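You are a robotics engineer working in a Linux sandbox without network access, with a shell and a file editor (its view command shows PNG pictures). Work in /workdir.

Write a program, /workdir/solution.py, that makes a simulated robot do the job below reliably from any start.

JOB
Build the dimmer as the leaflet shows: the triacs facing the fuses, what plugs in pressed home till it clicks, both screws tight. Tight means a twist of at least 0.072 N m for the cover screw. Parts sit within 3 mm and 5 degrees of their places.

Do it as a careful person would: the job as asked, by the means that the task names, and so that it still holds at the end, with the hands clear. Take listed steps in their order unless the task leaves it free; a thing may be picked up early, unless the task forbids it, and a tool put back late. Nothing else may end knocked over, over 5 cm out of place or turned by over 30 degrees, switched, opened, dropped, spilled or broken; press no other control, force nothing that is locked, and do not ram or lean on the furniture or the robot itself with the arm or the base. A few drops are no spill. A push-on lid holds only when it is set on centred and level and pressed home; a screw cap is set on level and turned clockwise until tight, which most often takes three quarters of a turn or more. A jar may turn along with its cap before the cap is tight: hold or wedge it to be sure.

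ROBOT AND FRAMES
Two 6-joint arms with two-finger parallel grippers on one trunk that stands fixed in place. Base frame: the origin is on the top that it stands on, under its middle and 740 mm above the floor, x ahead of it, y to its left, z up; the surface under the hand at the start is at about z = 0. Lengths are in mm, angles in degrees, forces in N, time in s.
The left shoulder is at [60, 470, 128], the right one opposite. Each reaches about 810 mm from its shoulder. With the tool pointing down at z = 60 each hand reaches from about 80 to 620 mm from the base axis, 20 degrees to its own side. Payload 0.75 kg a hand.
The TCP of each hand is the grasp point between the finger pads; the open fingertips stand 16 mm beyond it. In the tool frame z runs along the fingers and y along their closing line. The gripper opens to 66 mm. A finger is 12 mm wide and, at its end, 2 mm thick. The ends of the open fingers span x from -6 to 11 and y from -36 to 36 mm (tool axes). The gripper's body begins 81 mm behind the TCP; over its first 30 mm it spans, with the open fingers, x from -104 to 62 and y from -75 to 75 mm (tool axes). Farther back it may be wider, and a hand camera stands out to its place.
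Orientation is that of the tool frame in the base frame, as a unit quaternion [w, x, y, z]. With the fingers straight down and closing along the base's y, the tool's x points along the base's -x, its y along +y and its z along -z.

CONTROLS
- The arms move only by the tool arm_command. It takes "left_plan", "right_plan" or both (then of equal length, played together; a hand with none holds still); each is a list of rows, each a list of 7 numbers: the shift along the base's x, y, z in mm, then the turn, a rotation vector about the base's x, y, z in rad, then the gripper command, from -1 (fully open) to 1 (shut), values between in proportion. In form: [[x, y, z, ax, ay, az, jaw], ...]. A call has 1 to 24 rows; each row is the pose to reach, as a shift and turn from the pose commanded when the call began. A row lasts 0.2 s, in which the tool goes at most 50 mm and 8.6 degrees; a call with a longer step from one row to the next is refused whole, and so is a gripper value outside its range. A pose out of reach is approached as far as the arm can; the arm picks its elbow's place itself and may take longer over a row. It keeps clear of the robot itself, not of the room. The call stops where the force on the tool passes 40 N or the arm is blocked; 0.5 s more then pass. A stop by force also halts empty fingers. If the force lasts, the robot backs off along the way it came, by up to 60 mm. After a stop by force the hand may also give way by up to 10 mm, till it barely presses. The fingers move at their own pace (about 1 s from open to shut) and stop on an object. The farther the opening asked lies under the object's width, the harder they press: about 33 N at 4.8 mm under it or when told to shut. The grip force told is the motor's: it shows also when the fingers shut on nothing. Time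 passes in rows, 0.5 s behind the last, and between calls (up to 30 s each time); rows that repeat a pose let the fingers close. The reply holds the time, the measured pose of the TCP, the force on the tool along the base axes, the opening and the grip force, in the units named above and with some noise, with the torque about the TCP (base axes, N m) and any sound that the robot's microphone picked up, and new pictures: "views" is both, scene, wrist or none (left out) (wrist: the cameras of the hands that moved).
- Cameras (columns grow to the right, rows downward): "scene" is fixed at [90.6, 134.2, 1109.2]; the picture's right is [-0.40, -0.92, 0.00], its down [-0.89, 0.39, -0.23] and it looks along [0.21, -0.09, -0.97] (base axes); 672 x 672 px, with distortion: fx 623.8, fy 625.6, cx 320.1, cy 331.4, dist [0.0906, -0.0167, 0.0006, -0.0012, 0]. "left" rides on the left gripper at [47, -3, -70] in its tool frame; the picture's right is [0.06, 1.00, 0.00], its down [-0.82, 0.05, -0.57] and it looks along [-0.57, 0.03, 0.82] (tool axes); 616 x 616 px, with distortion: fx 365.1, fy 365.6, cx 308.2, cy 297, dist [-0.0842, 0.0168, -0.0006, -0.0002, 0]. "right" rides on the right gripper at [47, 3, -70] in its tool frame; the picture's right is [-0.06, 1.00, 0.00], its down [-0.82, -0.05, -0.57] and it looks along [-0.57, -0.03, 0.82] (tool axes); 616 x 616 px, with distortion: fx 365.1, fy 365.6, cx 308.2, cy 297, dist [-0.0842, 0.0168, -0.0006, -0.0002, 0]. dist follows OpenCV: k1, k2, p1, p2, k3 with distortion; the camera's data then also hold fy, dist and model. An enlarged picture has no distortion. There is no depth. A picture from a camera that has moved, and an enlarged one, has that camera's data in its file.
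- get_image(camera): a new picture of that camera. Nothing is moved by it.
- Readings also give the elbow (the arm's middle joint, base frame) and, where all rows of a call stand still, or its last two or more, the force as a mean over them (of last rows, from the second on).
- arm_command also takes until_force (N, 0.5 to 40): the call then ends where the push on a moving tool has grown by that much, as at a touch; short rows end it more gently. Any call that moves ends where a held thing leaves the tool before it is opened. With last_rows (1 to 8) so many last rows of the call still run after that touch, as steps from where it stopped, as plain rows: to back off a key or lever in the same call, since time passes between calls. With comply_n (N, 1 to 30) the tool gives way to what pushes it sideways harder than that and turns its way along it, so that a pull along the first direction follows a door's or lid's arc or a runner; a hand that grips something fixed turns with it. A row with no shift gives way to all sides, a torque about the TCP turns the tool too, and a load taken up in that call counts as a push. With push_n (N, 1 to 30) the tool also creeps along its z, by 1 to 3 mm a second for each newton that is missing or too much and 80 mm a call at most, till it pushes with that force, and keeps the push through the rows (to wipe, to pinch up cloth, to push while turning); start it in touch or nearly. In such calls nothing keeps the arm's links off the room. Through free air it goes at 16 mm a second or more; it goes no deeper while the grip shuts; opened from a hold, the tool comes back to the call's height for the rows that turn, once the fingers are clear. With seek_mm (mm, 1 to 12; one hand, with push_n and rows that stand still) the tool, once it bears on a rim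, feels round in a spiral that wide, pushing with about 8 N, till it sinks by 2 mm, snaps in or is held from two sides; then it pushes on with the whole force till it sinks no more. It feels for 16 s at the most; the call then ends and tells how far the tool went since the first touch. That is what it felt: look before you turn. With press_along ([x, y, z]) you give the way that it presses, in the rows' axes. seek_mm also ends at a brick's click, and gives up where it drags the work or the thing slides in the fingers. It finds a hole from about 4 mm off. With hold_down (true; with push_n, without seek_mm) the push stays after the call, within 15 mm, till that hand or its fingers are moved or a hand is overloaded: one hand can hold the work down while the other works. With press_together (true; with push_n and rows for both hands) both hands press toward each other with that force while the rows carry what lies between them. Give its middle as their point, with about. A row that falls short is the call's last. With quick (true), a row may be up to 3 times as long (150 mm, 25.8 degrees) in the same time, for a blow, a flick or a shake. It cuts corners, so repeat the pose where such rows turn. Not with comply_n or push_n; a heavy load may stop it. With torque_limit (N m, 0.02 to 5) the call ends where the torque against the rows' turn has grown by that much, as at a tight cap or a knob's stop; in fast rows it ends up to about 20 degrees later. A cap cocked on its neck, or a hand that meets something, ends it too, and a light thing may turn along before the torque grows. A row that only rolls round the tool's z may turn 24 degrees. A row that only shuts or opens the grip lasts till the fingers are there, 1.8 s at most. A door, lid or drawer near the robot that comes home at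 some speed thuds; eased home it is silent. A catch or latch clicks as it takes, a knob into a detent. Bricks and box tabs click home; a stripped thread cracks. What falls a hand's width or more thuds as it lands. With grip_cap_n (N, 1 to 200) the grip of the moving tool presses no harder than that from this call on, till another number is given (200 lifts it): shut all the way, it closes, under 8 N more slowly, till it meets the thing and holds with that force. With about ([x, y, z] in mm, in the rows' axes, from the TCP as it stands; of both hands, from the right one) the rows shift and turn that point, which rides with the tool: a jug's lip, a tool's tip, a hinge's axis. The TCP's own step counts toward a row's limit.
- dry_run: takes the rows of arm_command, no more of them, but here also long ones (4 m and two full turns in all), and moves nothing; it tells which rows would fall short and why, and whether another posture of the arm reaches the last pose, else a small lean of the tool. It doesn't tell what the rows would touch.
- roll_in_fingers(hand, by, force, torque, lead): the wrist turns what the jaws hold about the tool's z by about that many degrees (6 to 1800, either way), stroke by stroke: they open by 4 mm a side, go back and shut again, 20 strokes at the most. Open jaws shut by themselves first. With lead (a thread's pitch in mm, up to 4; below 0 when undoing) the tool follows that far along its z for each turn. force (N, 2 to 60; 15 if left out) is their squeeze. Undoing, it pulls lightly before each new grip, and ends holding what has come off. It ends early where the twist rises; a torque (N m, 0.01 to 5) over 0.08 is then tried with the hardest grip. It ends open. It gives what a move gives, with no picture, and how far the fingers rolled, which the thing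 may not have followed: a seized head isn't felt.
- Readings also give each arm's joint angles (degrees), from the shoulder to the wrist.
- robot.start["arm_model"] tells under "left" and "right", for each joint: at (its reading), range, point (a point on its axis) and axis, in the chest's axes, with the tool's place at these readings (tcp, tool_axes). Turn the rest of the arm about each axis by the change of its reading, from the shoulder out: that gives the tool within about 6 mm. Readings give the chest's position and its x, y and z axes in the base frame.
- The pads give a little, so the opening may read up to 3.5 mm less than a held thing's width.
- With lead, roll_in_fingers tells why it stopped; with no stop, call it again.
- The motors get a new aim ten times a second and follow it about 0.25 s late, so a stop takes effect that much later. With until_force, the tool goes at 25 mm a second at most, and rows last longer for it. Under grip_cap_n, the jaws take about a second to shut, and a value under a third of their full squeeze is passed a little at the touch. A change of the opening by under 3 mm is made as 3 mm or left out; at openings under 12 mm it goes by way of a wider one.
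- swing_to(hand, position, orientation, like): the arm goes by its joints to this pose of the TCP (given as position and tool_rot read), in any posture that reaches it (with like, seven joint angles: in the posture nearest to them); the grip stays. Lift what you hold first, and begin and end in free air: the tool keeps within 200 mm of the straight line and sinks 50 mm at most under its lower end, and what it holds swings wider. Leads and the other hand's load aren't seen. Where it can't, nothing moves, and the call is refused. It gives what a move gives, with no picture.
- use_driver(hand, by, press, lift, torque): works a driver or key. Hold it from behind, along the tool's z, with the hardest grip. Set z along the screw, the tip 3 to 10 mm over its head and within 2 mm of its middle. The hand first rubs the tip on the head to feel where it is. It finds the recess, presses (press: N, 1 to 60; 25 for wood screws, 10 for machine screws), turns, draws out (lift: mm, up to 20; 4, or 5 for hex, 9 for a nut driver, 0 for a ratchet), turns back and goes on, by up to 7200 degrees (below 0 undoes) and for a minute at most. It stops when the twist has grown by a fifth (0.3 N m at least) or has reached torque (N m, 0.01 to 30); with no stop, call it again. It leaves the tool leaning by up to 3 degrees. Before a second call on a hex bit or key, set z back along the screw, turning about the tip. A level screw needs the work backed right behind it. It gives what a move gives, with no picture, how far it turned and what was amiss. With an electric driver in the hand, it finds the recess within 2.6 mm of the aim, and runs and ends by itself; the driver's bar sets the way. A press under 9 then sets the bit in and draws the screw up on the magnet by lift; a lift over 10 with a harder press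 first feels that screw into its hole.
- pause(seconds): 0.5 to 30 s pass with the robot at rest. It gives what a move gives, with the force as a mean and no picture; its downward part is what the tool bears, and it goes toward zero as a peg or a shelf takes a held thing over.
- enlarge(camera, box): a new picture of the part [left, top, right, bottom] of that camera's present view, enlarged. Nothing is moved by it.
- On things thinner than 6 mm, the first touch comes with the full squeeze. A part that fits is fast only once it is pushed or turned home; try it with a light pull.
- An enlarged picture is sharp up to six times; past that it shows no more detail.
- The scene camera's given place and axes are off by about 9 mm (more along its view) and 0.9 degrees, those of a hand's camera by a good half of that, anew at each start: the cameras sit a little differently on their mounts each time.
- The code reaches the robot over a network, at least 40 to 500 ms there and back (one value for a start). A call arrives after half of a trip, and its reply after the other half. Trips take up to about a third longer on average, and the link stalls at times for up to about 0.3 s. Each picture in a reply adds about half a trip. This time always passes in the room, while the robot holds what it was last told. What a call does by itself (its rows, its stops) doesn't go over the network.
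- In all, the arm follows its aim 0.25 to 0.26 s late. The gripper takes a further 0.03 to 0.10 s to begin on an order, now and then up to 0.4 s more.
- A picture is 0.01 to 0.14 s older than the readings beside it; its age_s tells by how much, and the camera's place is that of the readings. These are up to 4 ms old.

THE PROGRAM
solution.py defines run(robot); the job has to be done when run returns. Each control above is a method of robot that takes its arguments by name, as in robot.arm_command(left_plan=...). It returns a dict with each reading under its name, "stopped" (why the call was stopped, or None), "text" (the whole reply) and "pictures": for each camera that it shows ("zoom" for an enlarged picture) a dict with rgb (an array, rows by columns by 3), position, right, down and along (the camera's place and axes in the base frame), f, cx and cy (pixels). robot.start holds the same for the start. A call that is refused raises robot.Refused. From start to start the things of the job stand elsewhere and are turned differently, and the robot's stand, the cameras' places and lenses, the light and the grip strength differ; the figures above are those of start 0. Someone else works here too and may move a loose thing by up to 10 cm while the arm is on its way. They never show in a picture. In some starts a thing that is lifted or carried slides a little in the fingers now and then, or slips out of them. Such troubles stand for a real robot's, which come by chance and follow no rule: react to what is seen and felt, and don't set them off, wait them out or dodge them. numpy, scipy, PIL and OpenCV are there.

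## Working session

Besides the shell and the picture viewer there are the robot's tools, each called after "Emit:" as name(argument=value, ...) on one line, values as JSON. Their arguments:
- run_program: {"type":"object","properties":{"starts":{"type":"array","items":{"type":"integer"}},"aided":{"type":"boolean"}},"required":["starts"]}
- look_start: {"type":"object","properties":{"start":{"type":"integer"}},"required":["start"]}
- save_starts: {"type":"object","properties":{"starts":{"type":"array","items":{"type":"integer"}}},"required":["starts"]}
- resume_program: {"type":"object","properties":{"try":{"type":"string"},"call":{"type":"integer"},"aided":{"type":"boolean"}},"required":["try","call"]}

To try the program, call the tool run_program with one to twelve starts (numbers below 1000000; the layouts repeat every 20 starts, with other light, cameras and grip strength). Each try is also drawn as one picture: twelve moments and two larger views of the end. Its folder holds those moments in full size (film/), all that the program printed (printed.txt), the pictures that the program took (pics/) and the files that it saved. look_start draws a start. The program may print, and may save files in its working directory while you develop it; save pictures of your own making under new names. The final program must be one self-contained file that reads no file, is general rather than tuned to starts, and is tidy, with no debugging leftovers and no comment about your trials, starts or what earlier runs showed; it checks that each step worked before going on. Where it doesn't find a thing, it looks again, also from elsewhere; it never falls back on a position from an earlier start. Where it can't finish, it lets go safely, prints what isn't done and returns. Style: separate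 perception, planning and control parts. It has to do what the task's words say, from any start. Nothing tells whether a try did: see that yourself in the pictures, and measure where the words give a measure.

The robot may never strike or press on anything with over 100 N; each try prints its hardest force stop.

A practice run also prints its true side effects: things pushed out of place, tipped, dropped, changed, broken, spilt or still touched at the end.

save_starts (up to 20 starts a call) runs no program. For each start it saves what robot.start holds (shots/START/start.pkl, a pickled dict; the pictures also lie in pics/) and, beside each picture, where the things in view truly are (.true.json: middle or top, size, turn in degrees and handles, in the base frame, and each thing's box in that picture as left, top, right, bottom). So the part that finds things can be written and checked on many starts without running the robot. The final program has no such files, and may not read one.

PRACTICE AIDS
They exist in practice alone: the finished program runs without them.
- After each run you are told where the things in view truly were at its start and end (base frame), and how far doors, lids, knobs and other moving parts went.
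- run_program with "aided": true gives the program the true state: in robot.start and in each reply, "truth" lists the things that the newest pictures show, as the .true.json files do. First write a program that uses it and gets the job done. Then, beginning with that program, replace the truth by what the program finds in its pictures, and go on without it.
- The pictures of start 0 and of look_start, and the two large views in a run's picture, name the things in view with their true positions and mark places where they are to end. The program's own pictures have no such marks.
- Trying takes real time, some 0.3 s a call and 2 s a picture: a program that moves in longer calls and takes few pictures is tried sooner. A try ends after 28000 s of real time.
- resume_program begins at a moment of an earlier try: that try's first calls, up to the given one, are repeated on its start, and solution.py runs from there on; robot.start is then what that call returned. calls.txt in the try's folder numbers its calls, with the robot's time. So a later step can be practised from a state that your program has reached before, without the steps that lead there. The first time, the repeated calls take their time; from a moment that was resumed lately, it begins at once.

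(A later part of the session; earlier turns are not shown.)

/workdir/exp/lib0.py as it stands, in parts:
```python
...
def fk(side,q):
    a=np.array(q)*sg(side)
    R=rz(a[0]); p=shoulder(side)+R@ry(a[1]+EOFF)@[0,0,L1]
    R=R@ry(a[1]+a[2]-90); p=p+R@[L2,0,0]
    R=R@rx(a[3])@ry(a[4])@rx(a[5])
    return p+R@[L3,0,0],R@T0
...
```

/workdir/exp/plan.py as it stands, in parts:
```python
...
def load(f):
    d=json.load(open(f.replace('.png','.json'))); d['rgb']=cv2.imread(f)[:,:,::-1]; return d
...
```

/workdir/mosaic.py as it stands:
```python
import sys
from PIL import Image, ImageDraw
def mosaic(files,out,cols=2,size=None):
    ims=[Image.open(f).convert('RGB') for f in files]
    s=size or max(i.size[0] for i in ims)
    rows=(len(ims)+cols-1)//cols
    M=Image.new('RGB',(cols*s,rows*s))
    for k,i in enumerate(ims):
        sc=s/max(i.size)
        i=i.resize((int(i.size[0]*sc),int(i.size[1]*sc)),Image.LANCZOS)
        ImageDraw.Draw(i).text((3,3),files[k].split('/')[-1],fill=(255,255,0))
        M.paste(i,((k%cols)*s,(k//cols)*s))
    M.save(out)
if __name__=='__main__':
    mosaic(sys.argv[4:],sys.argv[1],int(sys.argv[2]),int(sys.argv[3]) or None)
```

```bash
cd /workdir && cat exp/dev.py exp/bundle.py exp/lib0.py
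```

```text
import sys,json,glob,pickle,os
def _load(names=None):
    src=''.join(open(f).read() for f in sorted(glob.glob('/workdir/src/[a-y]_*.py')))
    exec(compile(src,'/workdir/all_src.py','exec'),globals())
    open('/workdir/all_src.py','w').write(src)
_load()
np.set_printoptions(precision=2,suppress=True,linewidth=170)
def loadpic(f):
    d=json.load(open(f.replace('.png','.json'))); d['rgb']=cv2.imread(f)[:,:,::-1].copy(); return d
def overlay(view,items,others=(),scale=1,gain=1.3,match=True):
    im=cv2.resize(np.clip(view.rgb[:,:,::-1]*float(gain),0,255).astype(np.uint8),None,fx=scale,fy=scale,interpolation=cv2.INTER_CUBIC)
    for k,(s,p) in enumerate(items):
        o=Outline(view,s,p,list(others)+[it for j,it in enumerate(items) if j!=k],spacing=4,limit=2500)
        if not len(o.points): continue
        px,n,off,found=o.match(view,p,2.0)
        for u,f,d in zip(px,found,off):
            cv2.circle(im,(int(((u[0]+.5)*scale-.5)*16),int(((u[1]+.5)*scale-.5)*16)),14,(0,255,0) if f and abs(d)<1.2 else (255,0,255),-1,cv2.LINE_AA,4)
    return im
def tile(ims,out,cols=3,size=None):
    s=size or max(i.shape[0] for i in ims)
    ims=[cv2.resize(i,(s,s),interpolation=cv2.INTER_AREA) if i.shape[:2]!=(s,s) else i for i in ims]
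    while len(ims)%cols: ims.append(np.zeros_like(ims[0]))
    cv2.imwrite(out,np.vstack([np.hstack(ims[i:i+cols]) for i in range(0,len(ims),cols)]))
def qm(q): return Rotation.from_quat([q[1],q[2],q[3],q[0]]).as_matrix()
def tw(T):
    t=to_twist(T); return np.r_[t[:3],np.degrees(t[3:])]
import sys; sys.path.insert(0,'/workdir/exp')
from dev import *
def bundle(build,P,free,views,poses,others=None,iters=4,reach=4,prior=None,verbose=True):
    """joint fit of params and per-view poses; build(P)->solids with constant topology"""
    P=dict(P); poses=list(poses)
    for it in range(iters):
        S=build(P); A=np.zeros((len(free),)*2); b=np.zeros(len(free)); qs=[]
        Sd=[build({**P,k:P[k]+0.02}) for k in free]
        allv=np.vstack([s.points for s in S]); dv=[np.vstack([s.points for s in S2])-allv for S2 in Sd]
        E=np.vstack([s.edges for s in S if s.fit]); 
        own=np.concatenate([[i]*len(s.edges) for i,s in enumerate(S) if s.fit]); off0=np.r_[0,np.cumsum([len(s.points) for s in S])]
        i0=np.array([off0[o]+np.linalg.norm(S[o].points-e[:3],axis=1).argmin() for e,o in zip(E,own)])
        i1=np.array([off0[o]+np.linalg.norm(S[o].points-e[3:6],axis=1).argmin() for e,o in zip(E,own)])
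        for k,v in enumerate(views):
            ot=others[k] if others else ()
            sig=prior if prior is not None else spread(20,10)
            f=fit_edges(v,S,poses[k],sig,ot,reach=reach); poses[k]=f.pose; qs.append(f.quality)
            o=Outline(v,S,f.pose,ot,limit=1500)
            if len(o.points)<20: continue
            px,n,off,found=o.match(v,f.pose,reach)
            d=E[:,3:6]-E[:,:3]; L2=(d*d).sum(1)
            t=np.clip(((o.points[:,None]-E[None,:,:3])*d).sum(-1)/L2,0,1)
            dist=np.linalg.norm(E[None,:,:3]+t[...,None]*d-o.points[:,None],axis=-1); e=dist.argmin(1); t=t[np.arange(len(e)),e][:,None]
            J=np.stack([((v.project(apply(f.pose,o.points+D[i0[e]]*(1-t)+D[i1[e]]*t))-px)*n).sum(1)/0.02 for D in dv],1)
            hs=[0.01]*3+[1e-4]*3
            K=np.stack([((v.project(apply(f.pose@from_twist(r),o.points))-px)*n).sum(1) for r in np.diag(hs)],1)/hs
            w=found/(1+(off/(reach*(0.6 if it<iters/2 else 0.25)))**2)**2
            KK=K.T@(K*w[:,None])+np.diag(1/sig**2); JK=J.T@(K*w[:,None])
            A+=J.T@(J*w[:,None])-JK@np.linalg.solve(KK,JK.T); b+=J.T@(w*off)-JK@np.linalg.solve(KK,K.T@(w*off))
        dp=np.linalg.solve(A+np.eye(len(free))*2,b)
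        for k,x in zip(free,dp): P[k]+=x
    if verbose: print('q',np.array(qs)); print({k:(round(float(P[k]),2),round(float(s),2)) for k,s in zip(free,np.sqrt(np.diag(np.linalg.inv(A+np.eye(len(free))*1e-3)))*3)})
    return P,poses
def socket(x,y,a,b,z,h,t,c,col):
    out=[]
    for s in (-1,1):
        prof=[(0,0),(t,0),(t,h),(t-0.3,h),(0,h-c)]
        out.append(Solid([(x+e*(a/2+t),y+s*(b/2+u),z+w) for u,w in prof for e in(-1,1)],col))
        out.append(Solid([(x+s*(a/2+u),y+e*(b/2+t),z+w) for u,w in prof for e in(-1,1)],col))
    return out
def finger(F,opening):
    out=[]
    for s in (-1,1):
        pts=[]
        for d in (0,52):
            for x in (F['x0']-F['xa']*d/55,F['x1']+F['xb']*d/55):
                for y in (F['y0']+F['ya']*d/55,F['y1']+F['yb']*d/55): pts.append((x,s*(opening/2+y),F['z']-d))
        out.append(Solid(pts,(38,38,38)))
        out.append(Solid([(x,s*(opening/2+y),z) for z in (-34,-81) for x in (-24,27) for y in (3,26)],(38,38,38),fit=False))
    return out
F0=dict(x0=-2.6,x1=9.4,xa=19,xb=14,y0=0,y1=2,ya=4.4,yb=22,z=16)
def toolpose(r,side): return frame(qm(r[side+'_tool_rot']),r[side+'_position'])
F1=dict(x0=-2.6,x1=7.4,xa=18.55,xb=12.27,y0=0,y1=1.5,ya=5.4,yb=24,z=16)
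GREY=(128,126,128);BRASS=(200,155,55);GREEN=(60,135,75)
B0=dict(w=196,yb=72,yf=-100,t=3,sx=60,sy=55,sr=4,sh=11,px=80,pr=5,ph=58,fr=7,fh=11,tx=47,ty=-86,ta=30.6,tb=14.6,th=6,tt=2,tc=2)
def base(P):
    S=[box(P['w'],P['yb']-P['yf'],0,P['t'],GREY,0,(P['yb']+P['yf'])/2)]
    for s in (-1,1):
        S+=[box(170,3,2,10,GREY,0,s*67.5,fit=False),box(3,120,2,10,GREY,s*93.5,0,fit=False)]
        S+=[lathe([(2,P['pr']),(P['ph']-1.5,P['pr']),(P['ph'],P['pr']-1.2)],BRASS,s*P['px']),rod(P['fr'],2,P['fh'],BRASS,s*P['px'])]
        S+=socket(s*P['tx'],P['ty'],P['ta'],P['tb'],P['t'],P['th'],P['tt'],P['tc'],GREEN)
    for i in (-1,0,1):
        for j in (-1,0,1): S.append(rod(P['sr'],2,P['sh'],BRASS,i*P['sx'],j*P['sy']))
    return S
def calib_fingers(v,opening=66):
    S=finger(F1,opening)
    tr=[shift(*t) for t in itertools.product(np.arange(-13.5,13.6,1.5),repeat=3)]
    p,sc=search_edges(v,S,np.eye(4),tr,5)
    return fit_edges(v,S,p,spread(4,0.35),reach=8)
PCB=(48,96,58);TRACE=(66,135,80);IVORY=(185,175,150);BLACK=(28,28,28);BLUE=(45,85,155);STEEL=(175,172,172)
D0=dict(w=178,d=126,t=1.6,tx=47,ty=46,ta=26.8,tb=18.8,th=6.5,tt=1.7,ra=28.8,rb=20.8,rh=6.5,c1=-28,c2=-50,ca=26.8,cb=11.8,ch=5,
 fw=30,fd=26,fh=28,fy=3,px=47,py=12,pr=4.7,ph=19,pc=3,pt=3.1,qy=-50,qh=13,qw=14,qr=3,qt=62,qb=19,hx=80,hr=6,tw=2.6,
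 a1=26,a2=69,a3=76,b1=45.5,b2=-50.4,kx=14.5,ky=-20,kh=15,kw=8,kl=6,ex=20.6,eh=13)
def board(P):
    t=P['t']; S=[box(P['w'],P['d'],0,t,PCB),box(P['fw'],P['fd'],1,P['fh'],BLUE,0,P['fy'])]
    S+=socket(0,P['ty'],P['ra'],P['rb'],t,P['rh'],P['tt'],2,BLACK)
    for y in (P['c1'],P['c2']): S+=socket(0,y,P['ca'],P['cb'],t,P['ch'],P['tt'],2,BLACK)
    for s in (-1,1):
        S+=socket(s*P['tx'],P['ty'],P['ta'],P['tb'],t,P['th'],P['tt'],2,IVORY)
        S+=[lathe([(1,P['pr']),(P['ph']-P['pc'],P['pr']),(P['ph'],P['pt'])],IVORY,s*P['px'],P['py'])]
        S+=[box(P['qw'],P['qw'],1,P['qh'],(45,85,65),s*P['px'],P['qy']),rod(P['qr'],1,P['qt'],(150,150,150),s*P['px'],P['qy']),rod(4,1,P['qb'],(150,150,150),s*P['px'],P['qy'])]
        S+=[rod(P['hr'],t-.02,t+.02,TABLE,s*P['hx'],0,solid=False)]
        for a,b in [((P['a1'],-12),(P['a1'],4)),((P['a2'],20),(P['a2'],33)),((P['a3'],-58),(P['a3'],-30)),((18,P['b1']),(30,P['b1'])),((18,P['b2']),(36,P['b2']))]:
            S.append(stripe((s*a[0],a[1]),(s*b[0],b[1]),P['tw'],t,TRACE))
        for e in (-1,1):
            S+=[box(P['kl'],2*P['kw'],1,P['kh'],STEEL,s*P['px']+e*P['kx'],P['ky'],fit=False),box(1.5,8,1,P['eh'],STEEL,s*P['px']+e*P['ex'],P['ky'],fit=False)]
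    return S
BEIGE=(185,178,155)
C0=dict(w=196,d=144,h=58,hx=80,hr=3,kx=47,ky=-50,kr=4.5,bl=84,bw=10,bb=71,bt=81,lx=37,lw=10,by=0,v0=22,v1=67,vy=25,vs=6,vw=2)
def cover(P):
    h=P['h']; S=[box(P['w'],P['d'],0,h,BEIGE),box(P['bl'],P['bw'],P['bb'],P['bt'],BLACK,0,P['by'])]
    for s in (-1,1):
        S+=[box(P['lw'],P['lw'],h-1,P['bb']+1,BLACK,s*P['lx'],P['by'])]
        S+=[rod(P['hr'],h-.02,h+.02,BLACK,s*P['hx'],0,solid=False),rod(P['kr'],h-.02,h+.02,BLACK,s*P['kx'],P['ky'],solid=False)]
        S+=[stripe((s*P['v0'],P['vy']+k*P['vs']),(s*P['v1'],P['vy']+k*P['vs']),P['vw'],h,BLACK) for k in range(5)]
    return S
def coarse(v,S,p,ot=(),re=30,angs=(-4,-2,0,2,4),dzs=(-20,-10,0,10,20)):
    sc0=v.scale(p[:3,3])
    for re,stp in ((re,re/10),(re/5,re/20)):
        tr=[t@shift(0,0,dz)@rot_z(a) for t in slides(p,np.eye(3),re,stp) for a in angs for dz in dzs]
        p,sc=search_edges(v,S,p,tr,max(2,stp*sc0),ot); dzs=(-5,0,5)
    f=fit_edges(v,S,p,spread(20,4),ot,reach=max(8,4*sc0)); return fit_edges(v,S,f.pose,spread(20,4),ot,reach=6)
import lib0
X0L=from_twist([47.42,-2.8,-69.68,-0.49,-0.46,1.46])
def start0view(pic):
    "left view of start 0 with the calibration applied"
    v=View(pic); T=v.pose@inverse(X0L); q=lib0.ik('left',T[:3,3],T[:3,:3])+[-0.2,-0.23,-0.22,1.76,2.17,1.9]
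    p,R=lib0.fk('left',q); T=frame(R,p); v.pose=T@from_twist([-0.33,-0.15,11.37,0.004,0.006,0])@X0L
    return v,[(finger(F1,66),v.pose@inverse(X0L)@from_twist([1.35,-0.11,-10.13,*np.radians([-0.13,0.56,0.53])]))]
import numpy as np, cv2, pickle, time
from scipy.spatial.transform import Rotation as Rot
np.set_printoptions(precision=2,suppress=True,linewidth=170)
DOWN=np.diag([-1.,1,-1])
def rz(d): return Rot.from_euler('z',d,degrees=True).as_matrix()
def ry(d): return Rot.from_euler('y',d,degrees=True).as_matrix()
def rx(d): return Rot.from_euler('x',d,degrees=True).as_matrix()
def qm(q): return Rot.from_quat([q[1],q[2],q[3],q[0]]).as_matrix()
def mq(R):
    q=Rot.from_matrix(R).as_quat(); return [q[3],q[0],q[1],q[2]]
LOG=[]
class H:
    def __init__(s,robot,side):
        s.r=robot; s.side=side; s.last=robot.start; s.jaw=-1
        s.cp,s.cR=s.pose()
    def pose(s,r=None):
        r=r or s.last
        return np.array(r[s.side+'_position']),qm(r[s.side+'_tool_rot'])
    def q(s): return np.array(s.last[s.side+'_joint angles'])
    def cmd(s,p,R,jaw=None,step=30,astep=7,hold=2,tag='',**kw):
        if jaw is not None: s.jaw=jaw
        p=np.array(p,float)
        d=p-s.cp; w=Rot.from_matrix(R@s.cR.T).as_rotvec()
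        n=int(max(1,np.ceil(np.linalg.norm(d)/step),np.ceil(np.degrees(np.linalg.norm(w))/astep)))
        if n+hold>24:
            s.cmd(s.cp+d/2,Rot.from_rotvec(w/2).as_matrix()@s.cR,step=step,astep=astep,hold=0)
            return s.cmd(p,R,step=step,astep=astep,hold=hold,tag=tag,**kw)
        rows=[[*(d*min(k,n)/n),*(w*min(k,n)/n),s.jaw] for k in range(1,n+1+hold)]
        rows=[[float(x) for x in r] for r in rows]
        s.last=s.r.arm_command(**{s.side+'_plan':rows},**kw)
        s.cp,s.cR=p,R
        s.log(tag)
        return s.last
    def log(s,tag):
        mp,mR=s.pose()
        print(tag,s.side,'t',s.last['clock'],'cmd',s.cp,'err',mp-s.cp,np.degrees(Rot.from_matrix(mR@s.cR.T).as_rotvec()),'q',s.q(),'F',s.last[s.side+'_wrist_force'],s.last['stopped'])
        LOG.append(dict(tag=tag,side=s.side,cp=s.cp,cR=s.cR,reply={k:v for k,v in s.last.items()}))
def save():
    pickle.dump(LOG,open('log.pkl','wb'))

L1,L2,L3,EOFF=305.85,300.0,199.7,11.227
def shoulder(side): return np.array([60,470 if side=='left' else -470,128.])
def sg(side): return np.array([-1,1,1,-1,1,-1.]) if side=='left' else np.ones(6)
T0=np.array([[0,0,1],[0,1,0],[-1,0,0.]])
def fk(side,q):
    a=np.array(q)*sg(side)
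    R=rz(a[0]); p=shoulder(side)+R@ry(a[1]+EOFF)@[0,0,L1]
    R=R@ry(a[1]+a[2]-90); p=p+R@[L2,0,0]
    R=R@rx(a[3])@ry(a[4])@rx(a[5])
    return p+R@[L3,0,0],R@T0
def ik(side,p,R,flip=1):
    w=np.array(p)-R[:,2]*L3-shoulder(side)
    a0=np.degrees(np.arctan2(w[1],w[0])); r=np.hypot(w[0],w[1]); d=np.linalg.norm(w)
    c=(L1**2+d*d-L2**2)/(2*L1*d)
    if abs(c)>1: return None
    up=np.degrees(np.arctan2(r,w[2])-np.arccos(c))
    e=L1*np.array([np.sin(np.radians(up)),np.cos(np.radians(up))])
    pitch=np.degrees(np.arctan2(-(w[2]-e[1]),r-e[0]))
    M=(rz(a0)@ry(pitch)).T@R@T0.T
    a4=np.degrees(np.arccos(np.clip(M[0,0],-1,1)))*flip
    a3=np.degrees(np.arctan2(M[1,0]*flip,-M[2,0]*flip)); a5=np.degrees(np.arctan2(M[0,1]*flip,M[0,2]*flip))
    return np.array([a0,up-EOFF,pitch+90-(up-EOFF),a3,a4,a5])*sg(side)
LO=np.array([-175,-104,2,-175,-105,-175]);HI=np.array([175,70,178,175,126,175])
def ok(side,p,R):
    q=ik(side,p,R)
    return q is not None and (q>LO+3).all() and (q<HI-3).all() and q[2]>20
def lookpose(side,target,dist,azim,elev,roll=0):
    "tool pose whose camera looks at target from azimuth/elevation"
    s=1 if side=='left' else -1
    cam=np.array([47,-3*s,-70.]); al=np.array([-0.57,0.03*s,0.82]); al/=np.linalg.norm(al)
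    R=rz(azim)@ry(elev-55)@DOWN@rz(roll)
    return np.array(target)-R@(cam+al*dist),R
def jac(side,q):
    p,R=fk(side,q); J=np.zeros((6,6))
    for j in range(6):
        d=np.zeros(6); d[j]=0.01; p2,R2=fk(side,q+d)
        J[:3,j]=(p2-p)/np.radians(.01)/1000; J[3:,j]=Rot.from_matrix(R2@R.T).as_rotvec()/np.radians(.01)
    return J
def qcmd(h,qs,tag='',**kw):
    rows=[]
    for q in qs:
        p,R=fk(h.side,q); rows.append([float(x) for x in [*(p-h.cp),*Rot.from_matrix(R@h.cR.T).as_rotvec(),h.jaw]])
    h.last=h.r.arm_command(**{h.side+'_plan':rows},**kw); h.cp,h.cR=p,R; h.log(tag)
```

```bash
cd /workdir && ls runs/005_start0/pics runs/003_start0/pics runs/006_start0/pics | grep png | tr '\n' ' '; cat shots/0/*.true.json 2>/dev/null | head -50; ls shots/0 shots/0/pics pics | head -40; cat exp/plan.py
```

```text
000_left.png 000_right.png 000_scene.png 003_left.png 004_left.png 006_left.png 007_left.png 009_left.png 011_left.png 012_left.png 013_left.png 015_left.png 000_left.png 000_right.png 000_scene.png 004_zoom.png 010_zoom.png 015_zoom.png 020_zoom.png 025_zoom.png 030_zoom.png 034_zoom.png 040_zoom.png 045_zoom.png 049_zoom.png 054_zoom.png 059_zoom.png 064_zoom.png 069_zoom.png 074_zoom.png 079_zoom.png 084_zoom.png 089_zoom.png 000_left.png 000_right.png 000_scene.png 005_zoom.png 010_zoom.png 015_zoom.png 020_zoom.png 026_zoom.png 029_zoom.png 031_zoom.png 034_zoom.png 036_zoom.png 043_zoom.png 048_zoom.png pics:

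shots/0:
pics
start.pkl

shots/0/pics:
000_left.json
000_left.png
000_left.true.json
000_right.json
000_right.png
000_right.true.json
000_scene.json
000_scene.png
000_scene.true.json
import sys,json; sys.path.insert(0,'/workdir/exp')
from lib0 import *
def load(f):
    d=json.load(open(f.replace('.png','.json'))); d['rgb']=cv2.imread(f)[:,:,::-1]; return d
def proj(d,P):
    X=(P-np.array(d['position']))@np.array([d['right'],d['down'],d['along']]).T
    return X[...,:2]/X[...,2:]*d['f']+[d['cx'],d['cy']]
def planview(d,c,yaw,z,hw,hh,s):
    u,v=np.meshgrid(np.arange(-hw,hw,1/s),np.arange(hh,-hh,-1/s))
    P=np.stack([u,v,0*u],-1)@rz(yaw).T+[c[0],c[1],z]
    m=proj(d,P).astype(np.float32)
    im=cv2.remap(np.ascontiguousarray(d['rgb'][:,:,::-1]),m[...,0],m[...,1],cv2.INTER_CUBIC)
    im=np.clip(im*1.4,0,255).astype(np.uint8)
    for x in range(-hw//10*10,hw,10):
        X=int((x+hw)*s); cv2.line(im,(X,0),(X,8),(255,255,255)); cv2.putText(im,str(x),(X-10,20),0,0.35,(255,255,255))
    for y in range(-hh//10*10,hh,10):
        Y=int((hh-y)*s); cv2.line(im,(0,Y),(8,Y),(255,255,255)); cv2.putText(im,str(y),(10,Y+4),0,0.35,(255,255,255))
    return im
def back(d,uv,z):
    r=np.array([(uv[0]-d['cx'])/d['f'],(uv[1]-d['cy'])/d['f'],1])@np.array([d['right'],d['down'],d['along']])
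    p=np.array(d['position']); return p+r*(z-p[2])/r[2]
if __name__=='__main__':
    d=load('runs/002_start0/pics/009_zoom.png')
    C=np.array([back(d,u,1.6) for u in [(705-672,235),(1184-672,81),(1305-672,401),(817-672,562)]]); print(C,np.linalg.norm(C-np.roll(C,1,0),axis=1))
    e=C[0]-C[1]+C[3]-C[2]; yaw=np.degrees(np.arctan2(e[1],e[0])); print(C.mean(0),yaw)
    a=planview(d,C.mean(0),yaw,1.6,105,75,5)
    d=load('runs/002_start0/pics/008_zoom.png')
    C=np.array([back(d,u,3) for u in [(-6,218),(461,32),(634,440),(140,652)]]); print(C,np.linalg.norm(C-np.roll(C,1,0),axis=1))
    e=C[1]-C[0]+C[2]-C[3]; yaw=np.degrees(np.arctan2(e[1],e[0])); print(C.mean(0),yaw)
    b=planview(d,C.mean(0),yaw,3,105,95,5)
    cv2.imwrite('/tmp/a.png',np.vstack([a,b]))
```

View /workdir/start0/pics/000_scene.png

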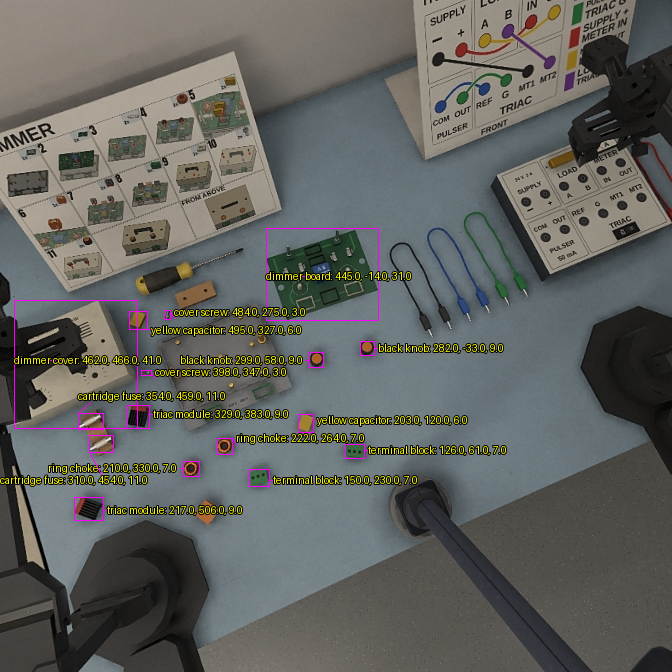

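```bash
cd /workdir && P=runs/005_start0/pics; ./py mosaic.py /tmp/m1.png 4 400 $P/004_zoom.png $P/010_zoom.png $P/015_zoom.png $P/020_zoom.png $P/025_zoom.png $P/030_zoom.png $P/034_zoom.png $P/040_zoom.png $P/045_zoom.png $P/049_zoom.png $P/054_zoom.png $P/059_zoom.png $P/064_zoom.png $P/069_zoom.png $P/074_zoom.png $P/079_zoom.png; P=runs/006_start0/pics; ./py mosaic.py /tmp/m2.png 4 400 runs/005_start0/pics/084_zoom.png runs/005_start0/pics/089_zoom.png $P/005_zoom.png $P/010_zoom.png $P/015_zoom.png $P/020_zoom.png $P/026_zoom.png $P/029_zoom.png $P/031_zoom.png $P/034_zoom.png $P/036_zoom.png $P/043_zoom.png $P/048_zoom.png; cat shots/0/pics/000_scene.true.json | head -c 2500; cat runs/005_start0/pics/004_zoom.json
```

```text
{"time_s": 0.0, "things": [{"name": "dimmer board", "centre": [445.0, -14.0, 31.0], "size": [178.0, 126.0, 62.0], "yaw": 86.0, "tilt": 0, "foot_top_z": [0.0, 62.0], "box": [266, 228, 378, 320]}, {"name": "ring choke", "centre": [222.0, 264.0, 7.0], "size": [26.0, 25.0, 13.0], "yaw": -60.0, "tilt": 0, "foot_top_z": [0.0, 13.0], "box": [217, 438, 232, 454]}, {"name": "ring choke", "centre": [210.0, 330.0, 7.0], "size": [26.0, 25.0, 13.0], "yaw": -109.0, "tilt": 0, "foot_top_z": [0.0, 13.0], "box": [183, 461, 199, 476]}, {"name": "dimmer cover", "centre": [462.0, 466.0, 41.0], "size": [196.0, 144.0, 81.0], "yaw": -88.0, "tilt": 0, "foot_top_z": [0.0, 81.0], "box": [14, 300, 137, 428]}, {"name": "cartridge fuse", "centre": [310.0, 454.0, 11.0], "size": [38.0, 10.0, 10.0], "yaw": -84.0, "tilt": 6, "foot_top_z": [5.0, 17.0], "box": [89, 435, 113, 452]}, {"name": "triac module", "centre": [217.0, 506.0, 9.0], "size": [26.0, 18.0, 34.0], "yaw": -43.0, "tilt": 90, "foot_top_z": [0.0, 18.0], "box": [74, 497, 103, 520]}, {"name": "yellow capacitor", "centre":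 [203.0, 120.0, 6.0], "size": [26.0, 11.0, 20.0], "yaw": 137.0, "tilt": 90, "foot_top_z": [0.0, 11.0], "box": [298, 414, 313, 432]}, {"name": "terminal block", "centre": [150.0, 230.0, 7.0], "size": [30.0, 14.0, 21.0], "yaw": 82.0, "tilt": 90, "foot_top_z": [0.0, 14.0], "box": [249, 469, 269, 486]}, {"name": "black knob", "centre": [282.0, -33.0, 9.0], "size": [25.0, 25.0, 18.0], "yaw": 52.0, "tilt": 0, "foot_top_z": [0.0, 18.0], "box": [360, 341, 374, 355]}, {"name": "cover screw", "centre": [398.0, 347.0, 3.0], "size": [9.0, 9.0, 16.0], "yaw": 127.0, "tilt": 78, "foot_top_z": [-4.0, 11.0], "box": [141, 370, 151, 375]}, {"name": "cartridge fuse", "centre": [354.0, 459.0, 11.0], "size": [38.0, 10.0, 10.0], "yaw": -84.0, "tilt": 6, "foot_top_z": [5.0, 17.0], "box": [78, 413, 103, 429]}, {"name": "triac module", "centre": [329.0, 383.0, 9.0], "size": [26.0, 18.0, 34.0], "yaw": -122.0, "tilt": 90, "foot_top_z": [0.0, 18.0], "box": [127, 405, 149, 428]}, {"name": "yellow capacitor", "centre": [495.0, 327.0, 6.0], "size": [26.0, 11.0, 20.0], "yaw": -44.0, "tilt": 90, "foot_top_z": [0.0, 11.0], "box": [129, 311, 147, 329]}, {"name": "terminal block", "centre": [126.0, 61.0, 7.0], "size": [30.0, 14.0, 21.0], "yaw": -120.0, "tilt": 90, "foot_top_z": [0.0, 14.0], "box": [345, 444, 364, 458]}, {"name": "black knob", "centre": [299.0, 58.0, 9.0], "size": [25.0, 25.0, 18.0], "yaw": -83.0, "tilt": 0, "foot_top_z": [0.0, 18.0]{"position": [258.5, 405.8, 115.1], "right": [0.2803, 0.9599, -0.0031], "down": [0.7797, -0.2257, 0.5841], "along": [0.56, -0.1661, -0.8117], "f": 1081.9, "cx": 310.0, "cy": 309.2, "age_s": 0.108}
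```

View /tmp/m1.png

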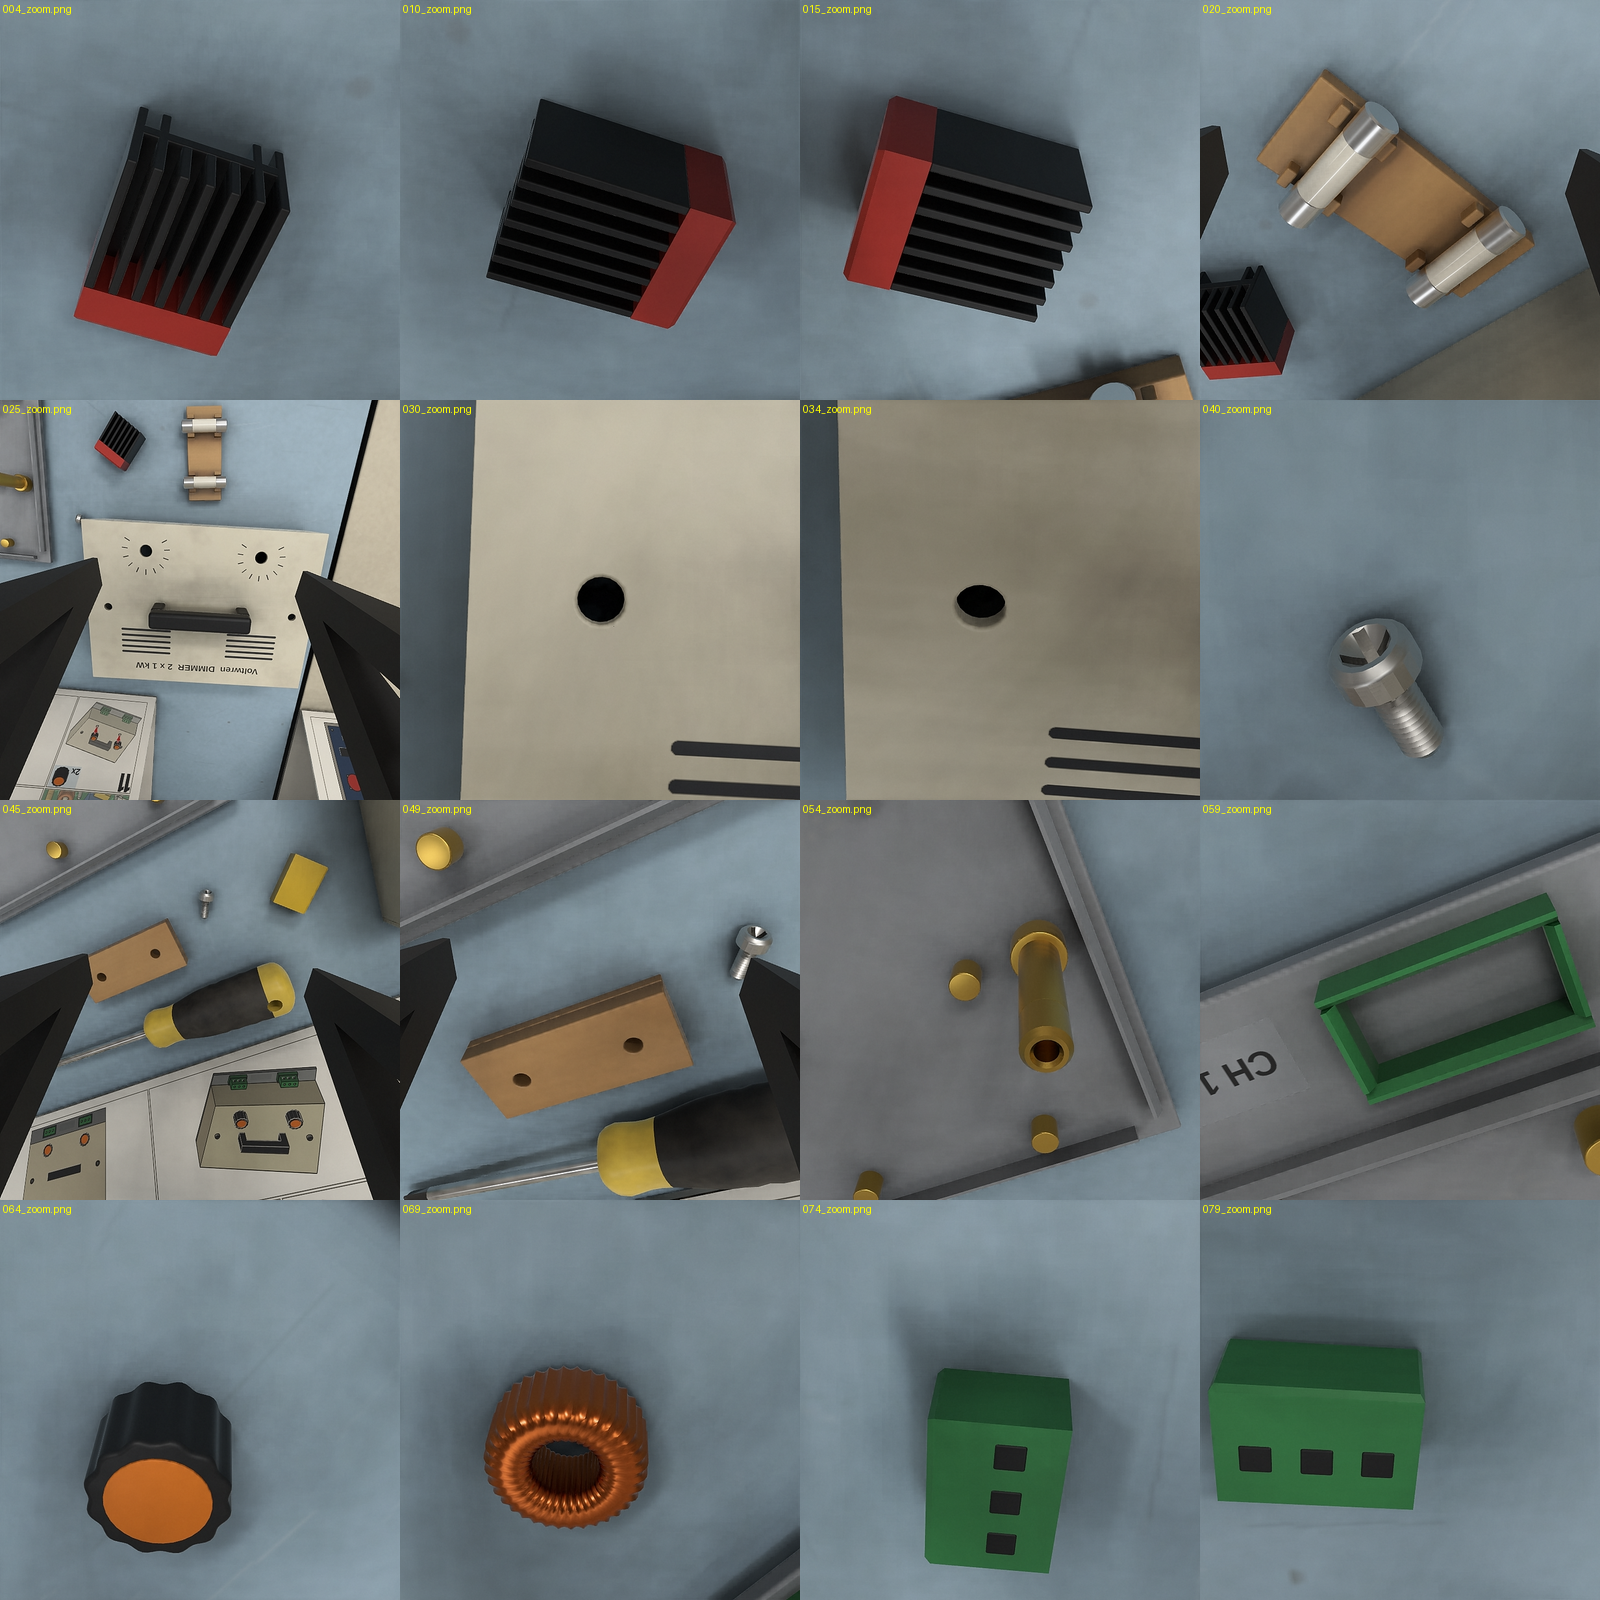

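View /tmp/m2.png

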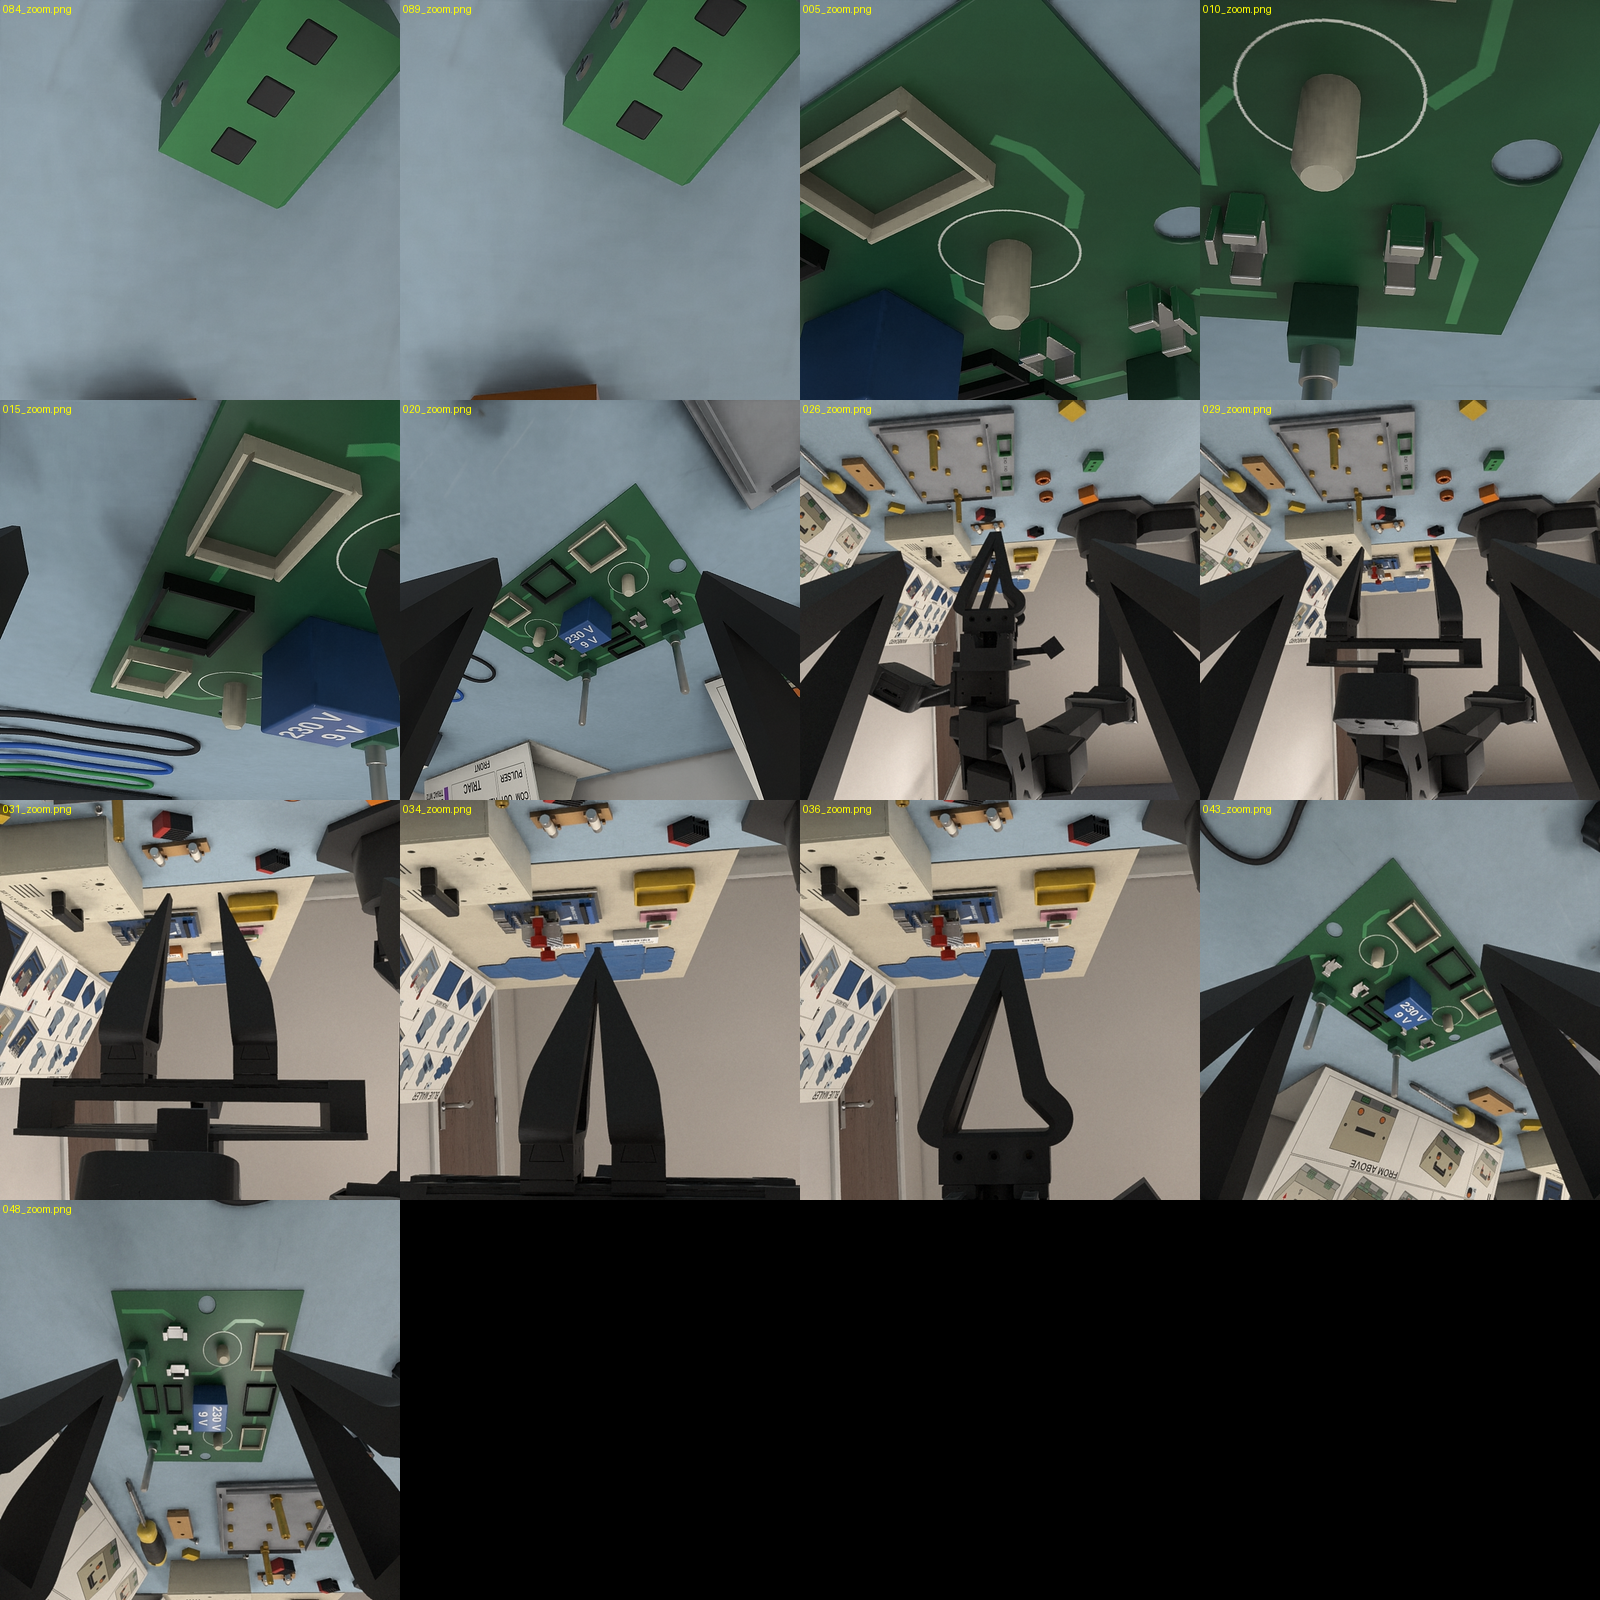

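```bash
cd /workdir && cat > /tmp/t.py <<'E'
from dev import *
import lib0
far=[]
for s in range(20):
    st=pickle.load(open(f'shots/{s}/start.pkl','rb'))
    e=[]
    for side in('left','right'):
        q=np.delete(st[side+'_joint angles'],2); p,R=lib0.fk(side,q); e+=list(p-st[side+'_position'])
    th=json.load(open(f'shots/{s}/pics/000_scene.true.json'))['things']
    o=[(t['name'].split()[-1][:5],int(np.hypot(t['centre'][0]-60,t['centre'][1]-470)),int(np.hypot(t['centre'][0]-60,t['centre'][1]+470))) for t in th]
    print(s,np.abs(e).max().round(1),np.array(st['left_position']).round(),np.array(st['right_position']).round(),[x for x in o if x[1]>570 or x[1]<190])
print(st.keys()); print(st['text'][:900])
E
./py /tmp/t.py; cat exp/e6.py; ./py mosaic.py /tmp/m1.png 5 320 $(for i in $(seq 0 19); do echo shots/$i/pics/000_scene.png; done)
```

```text
0 0.4 [370. 411. 268.] [ 395. -469.  203.] [('board', 618, 596), ('modul', 161, 988)]
1 0.5 [295. 297. 293.] [288. -25. 233.] [('board', 667, 615), ('fuse', 138, 985), ('modul', 144, 898), ('capac', 595, 456), ('fuse', 181, 992), ('knob', 571, 558)]
2 0.5 [274. 350. 333.] [ 396. -470.  203.] [('board', 680, 578), ('fuse', 130, 942), ('fuse', 169, 923), ('knob', 573, 384)]
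3 0.6 [297. 296. 339.] [351. -32. 210.] [('board', 593, 607), ('block', 649, 462), ('screw', 763, 558)]
4 0.6 [329. 474. 266.] [288.  -3. 209.] [('board', 657, 617), ('modul', 155, 991), ('block', 613, 486), ('knob', 573, 552)]
5 0.3 [363. 266. 239.] [348. -55. 210.] [('board', 674, 600), ('block', 636, 453), ('screw', 583, 567)]
6 0.3 [340. 475. 314.] [ 396. -470.  204.] [('board', 656, 599), ('choke', 135, 937), ('capac', 623, 361), ('knob', 572, 422)]
7 0.6 [377. 416. 250.] [289.  10. 210.] [('board', 619, 517), ('modul', 163, 779)]
8 0.4 [346. 378. 272.] [ 395. -471.  203.] [('board', 661, 613), ('block', 584, 478), ('knob', 630, 508)]
9 0.3 [299. 427. 286.] [288.   3. 211.] [('board', 634, 606), ('choke', 153, 893), ('fuse', 126, 980), ('fuse', 170, 1001)]
10 0.4 [422. 396. 260.] [289.   8. 211.] [('board', 648, 577), ('modul', 187, 780), ('capac', 707, 712), ('block', 577, 720), ('knob', 588, 357)]
11 0.4 [342. 313. 239.] [350. -42. 209.] [('board', 666, 565), ('choke', 124, 816), ('fuse', 185, 971), ('knob', 597, 422), ('knob', 576, 364)]
12 0.5 [273. 370. 311.] [ 396. -470.  203.] [('board', 597, 606), ('fuse', 114, 930), ('knob', 610, 361), ('fuse', 157, 946)]
13 0.3 [270. 378. 282.] [ 396. -471.  204.] [('board', 639, 634), ('block', 607, 450)]
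14 0.3 [300. 292. 326.] [351. -35. 211.] [('board', 657, 588), ('choke', 163, 991), ('choke', 182, 761), ('fuse', 184, 910), ('capac', 613, 392)]
15 0.3 [273. 226. 324.] [289.   7. 211.] [('board', 711, 525), ('fuse', 168, 931), ('block', 582, 579), ('knob', 600, 362)]
16 0.5 [329. 376. 236.] [ 396. -470.  203.] [('board', 656, 558), ('choke', 166, 774), ('fuse', 132, 925), ('knob', 577, 436), ('fuse', 172, 943), ('modul', 147, 863), ('capac', 184, 797), ('block', 597, 367)]
17 0.4 [353. 223. 245.] [349. -56. 209.] [('board', 671, 519), ('fuse', 120, 928), ('fuse', 160, 951), ('block', 590, 457), ('screw', 614, 476)]
18 0.5 [379. 315. 245.] [346. -68. 210.] [('board', 646, 645), ('block', 617, 422)]
19 0.3 [341. 242. 259.] [343. -82. 211.] [('board', 632, 574), ('modul', 137, 806), ('capac', 642, 419)]
dict_keys(['stopped', 'text', 'clock', 'left_position', 'left_tool_rot', 'left_wrist_force', 'left_moment', 'left_opening', 'left_grasp_force', 'left_joint angles', 'left_elbow', 'right_position', 'right_tool_rot', 'right_wrist_force', 'right_moment', 'right_opening', 'right_grasp_force', 'right_joint angles', 'right_elbow', 'chest position', 'chest axes', 'pictures', 'arm_model'])
clock: 0.0
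left_position: [340.9, 241.8, 259.1]
left_tool_rot: [-0.005, 0.001, 1.0, 0.005]
left_wrist_force: [0.8, 1.4, 0.0]
left_moment: [-0.01, 0.0, -0.02]
left_opening: 66.0
left_grasp_force: 0.1
left_joint angles: [39.1, 1.4, 0.0, 82.4, 0.0, 97.1, 38.9]
left_elbow: [112.2, 428.1, 425.9]
right_position: [343.0, -81.9, 210.9]
right_tool_rot: [-0.005, -0.004, 1.0, -0.007]
right_wrist_force: [-0.2, -0.6, 0.5]
right_moment: [0.0, -0.02, 0.0]
right_opening: 66.0
right_grasp_force: 0.0
right_joint angles: [53.9, 26.3, 0.0, 56.1, 0.0, 98.6, 53.5]
right_elbow: [170.1, -318.9, 371.0]
chest position: [-0.0, 0.1, 128.0]
chest axes: [[1.0, 0.0004, 0.0], [-0.0004, 1.0, 0.0], [0.0, 0.0, 1.0]]
def run(robot):
    L=H(robot,'left'); L.log=lambda tag:LOG.append(dict(tag=tag,side='left',cp=L.cp,cR=L.cR,reply=L.last))
    Rr=H(robot,'right'); Rr.cmd([300,-470,250],DOWN)
    rng=np.random.default_rng(1)
    L.cmd([360,200,120],DOWN)
    b=np.array([0.22,0.72,0.42,0.38,0.15,0.3])
    for name,amp in [('none',[0,0]),('A',np.linspace(2,0.3,10)),('B',np.repeat(np.linspace(1.6,0.5,6),2)),('C',np.linspace(4,0.5,14)),('D',np.repeat(np.linspace(1.4,0.7,10),2))]:
        for k in range(10):
            q0=ik('left',[360,200,120]+rng.uniform(-3,3,3),DOWN)
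            s=rng.choice([-1,1],6)
            qcmd(L,[q0+s*1.8,q0+s*1.8],tag='away')
            sign=(-1)**(np.arange(len(amp))//(2 if name in'BD' else 1))*rng.choice([-1,1])
            qcmd(L,[q0+a*g*b*[1,1,-1,1,1,1] for a,g in zip(amp,sign)]+[q0,q0],tag=name)
    save()
```

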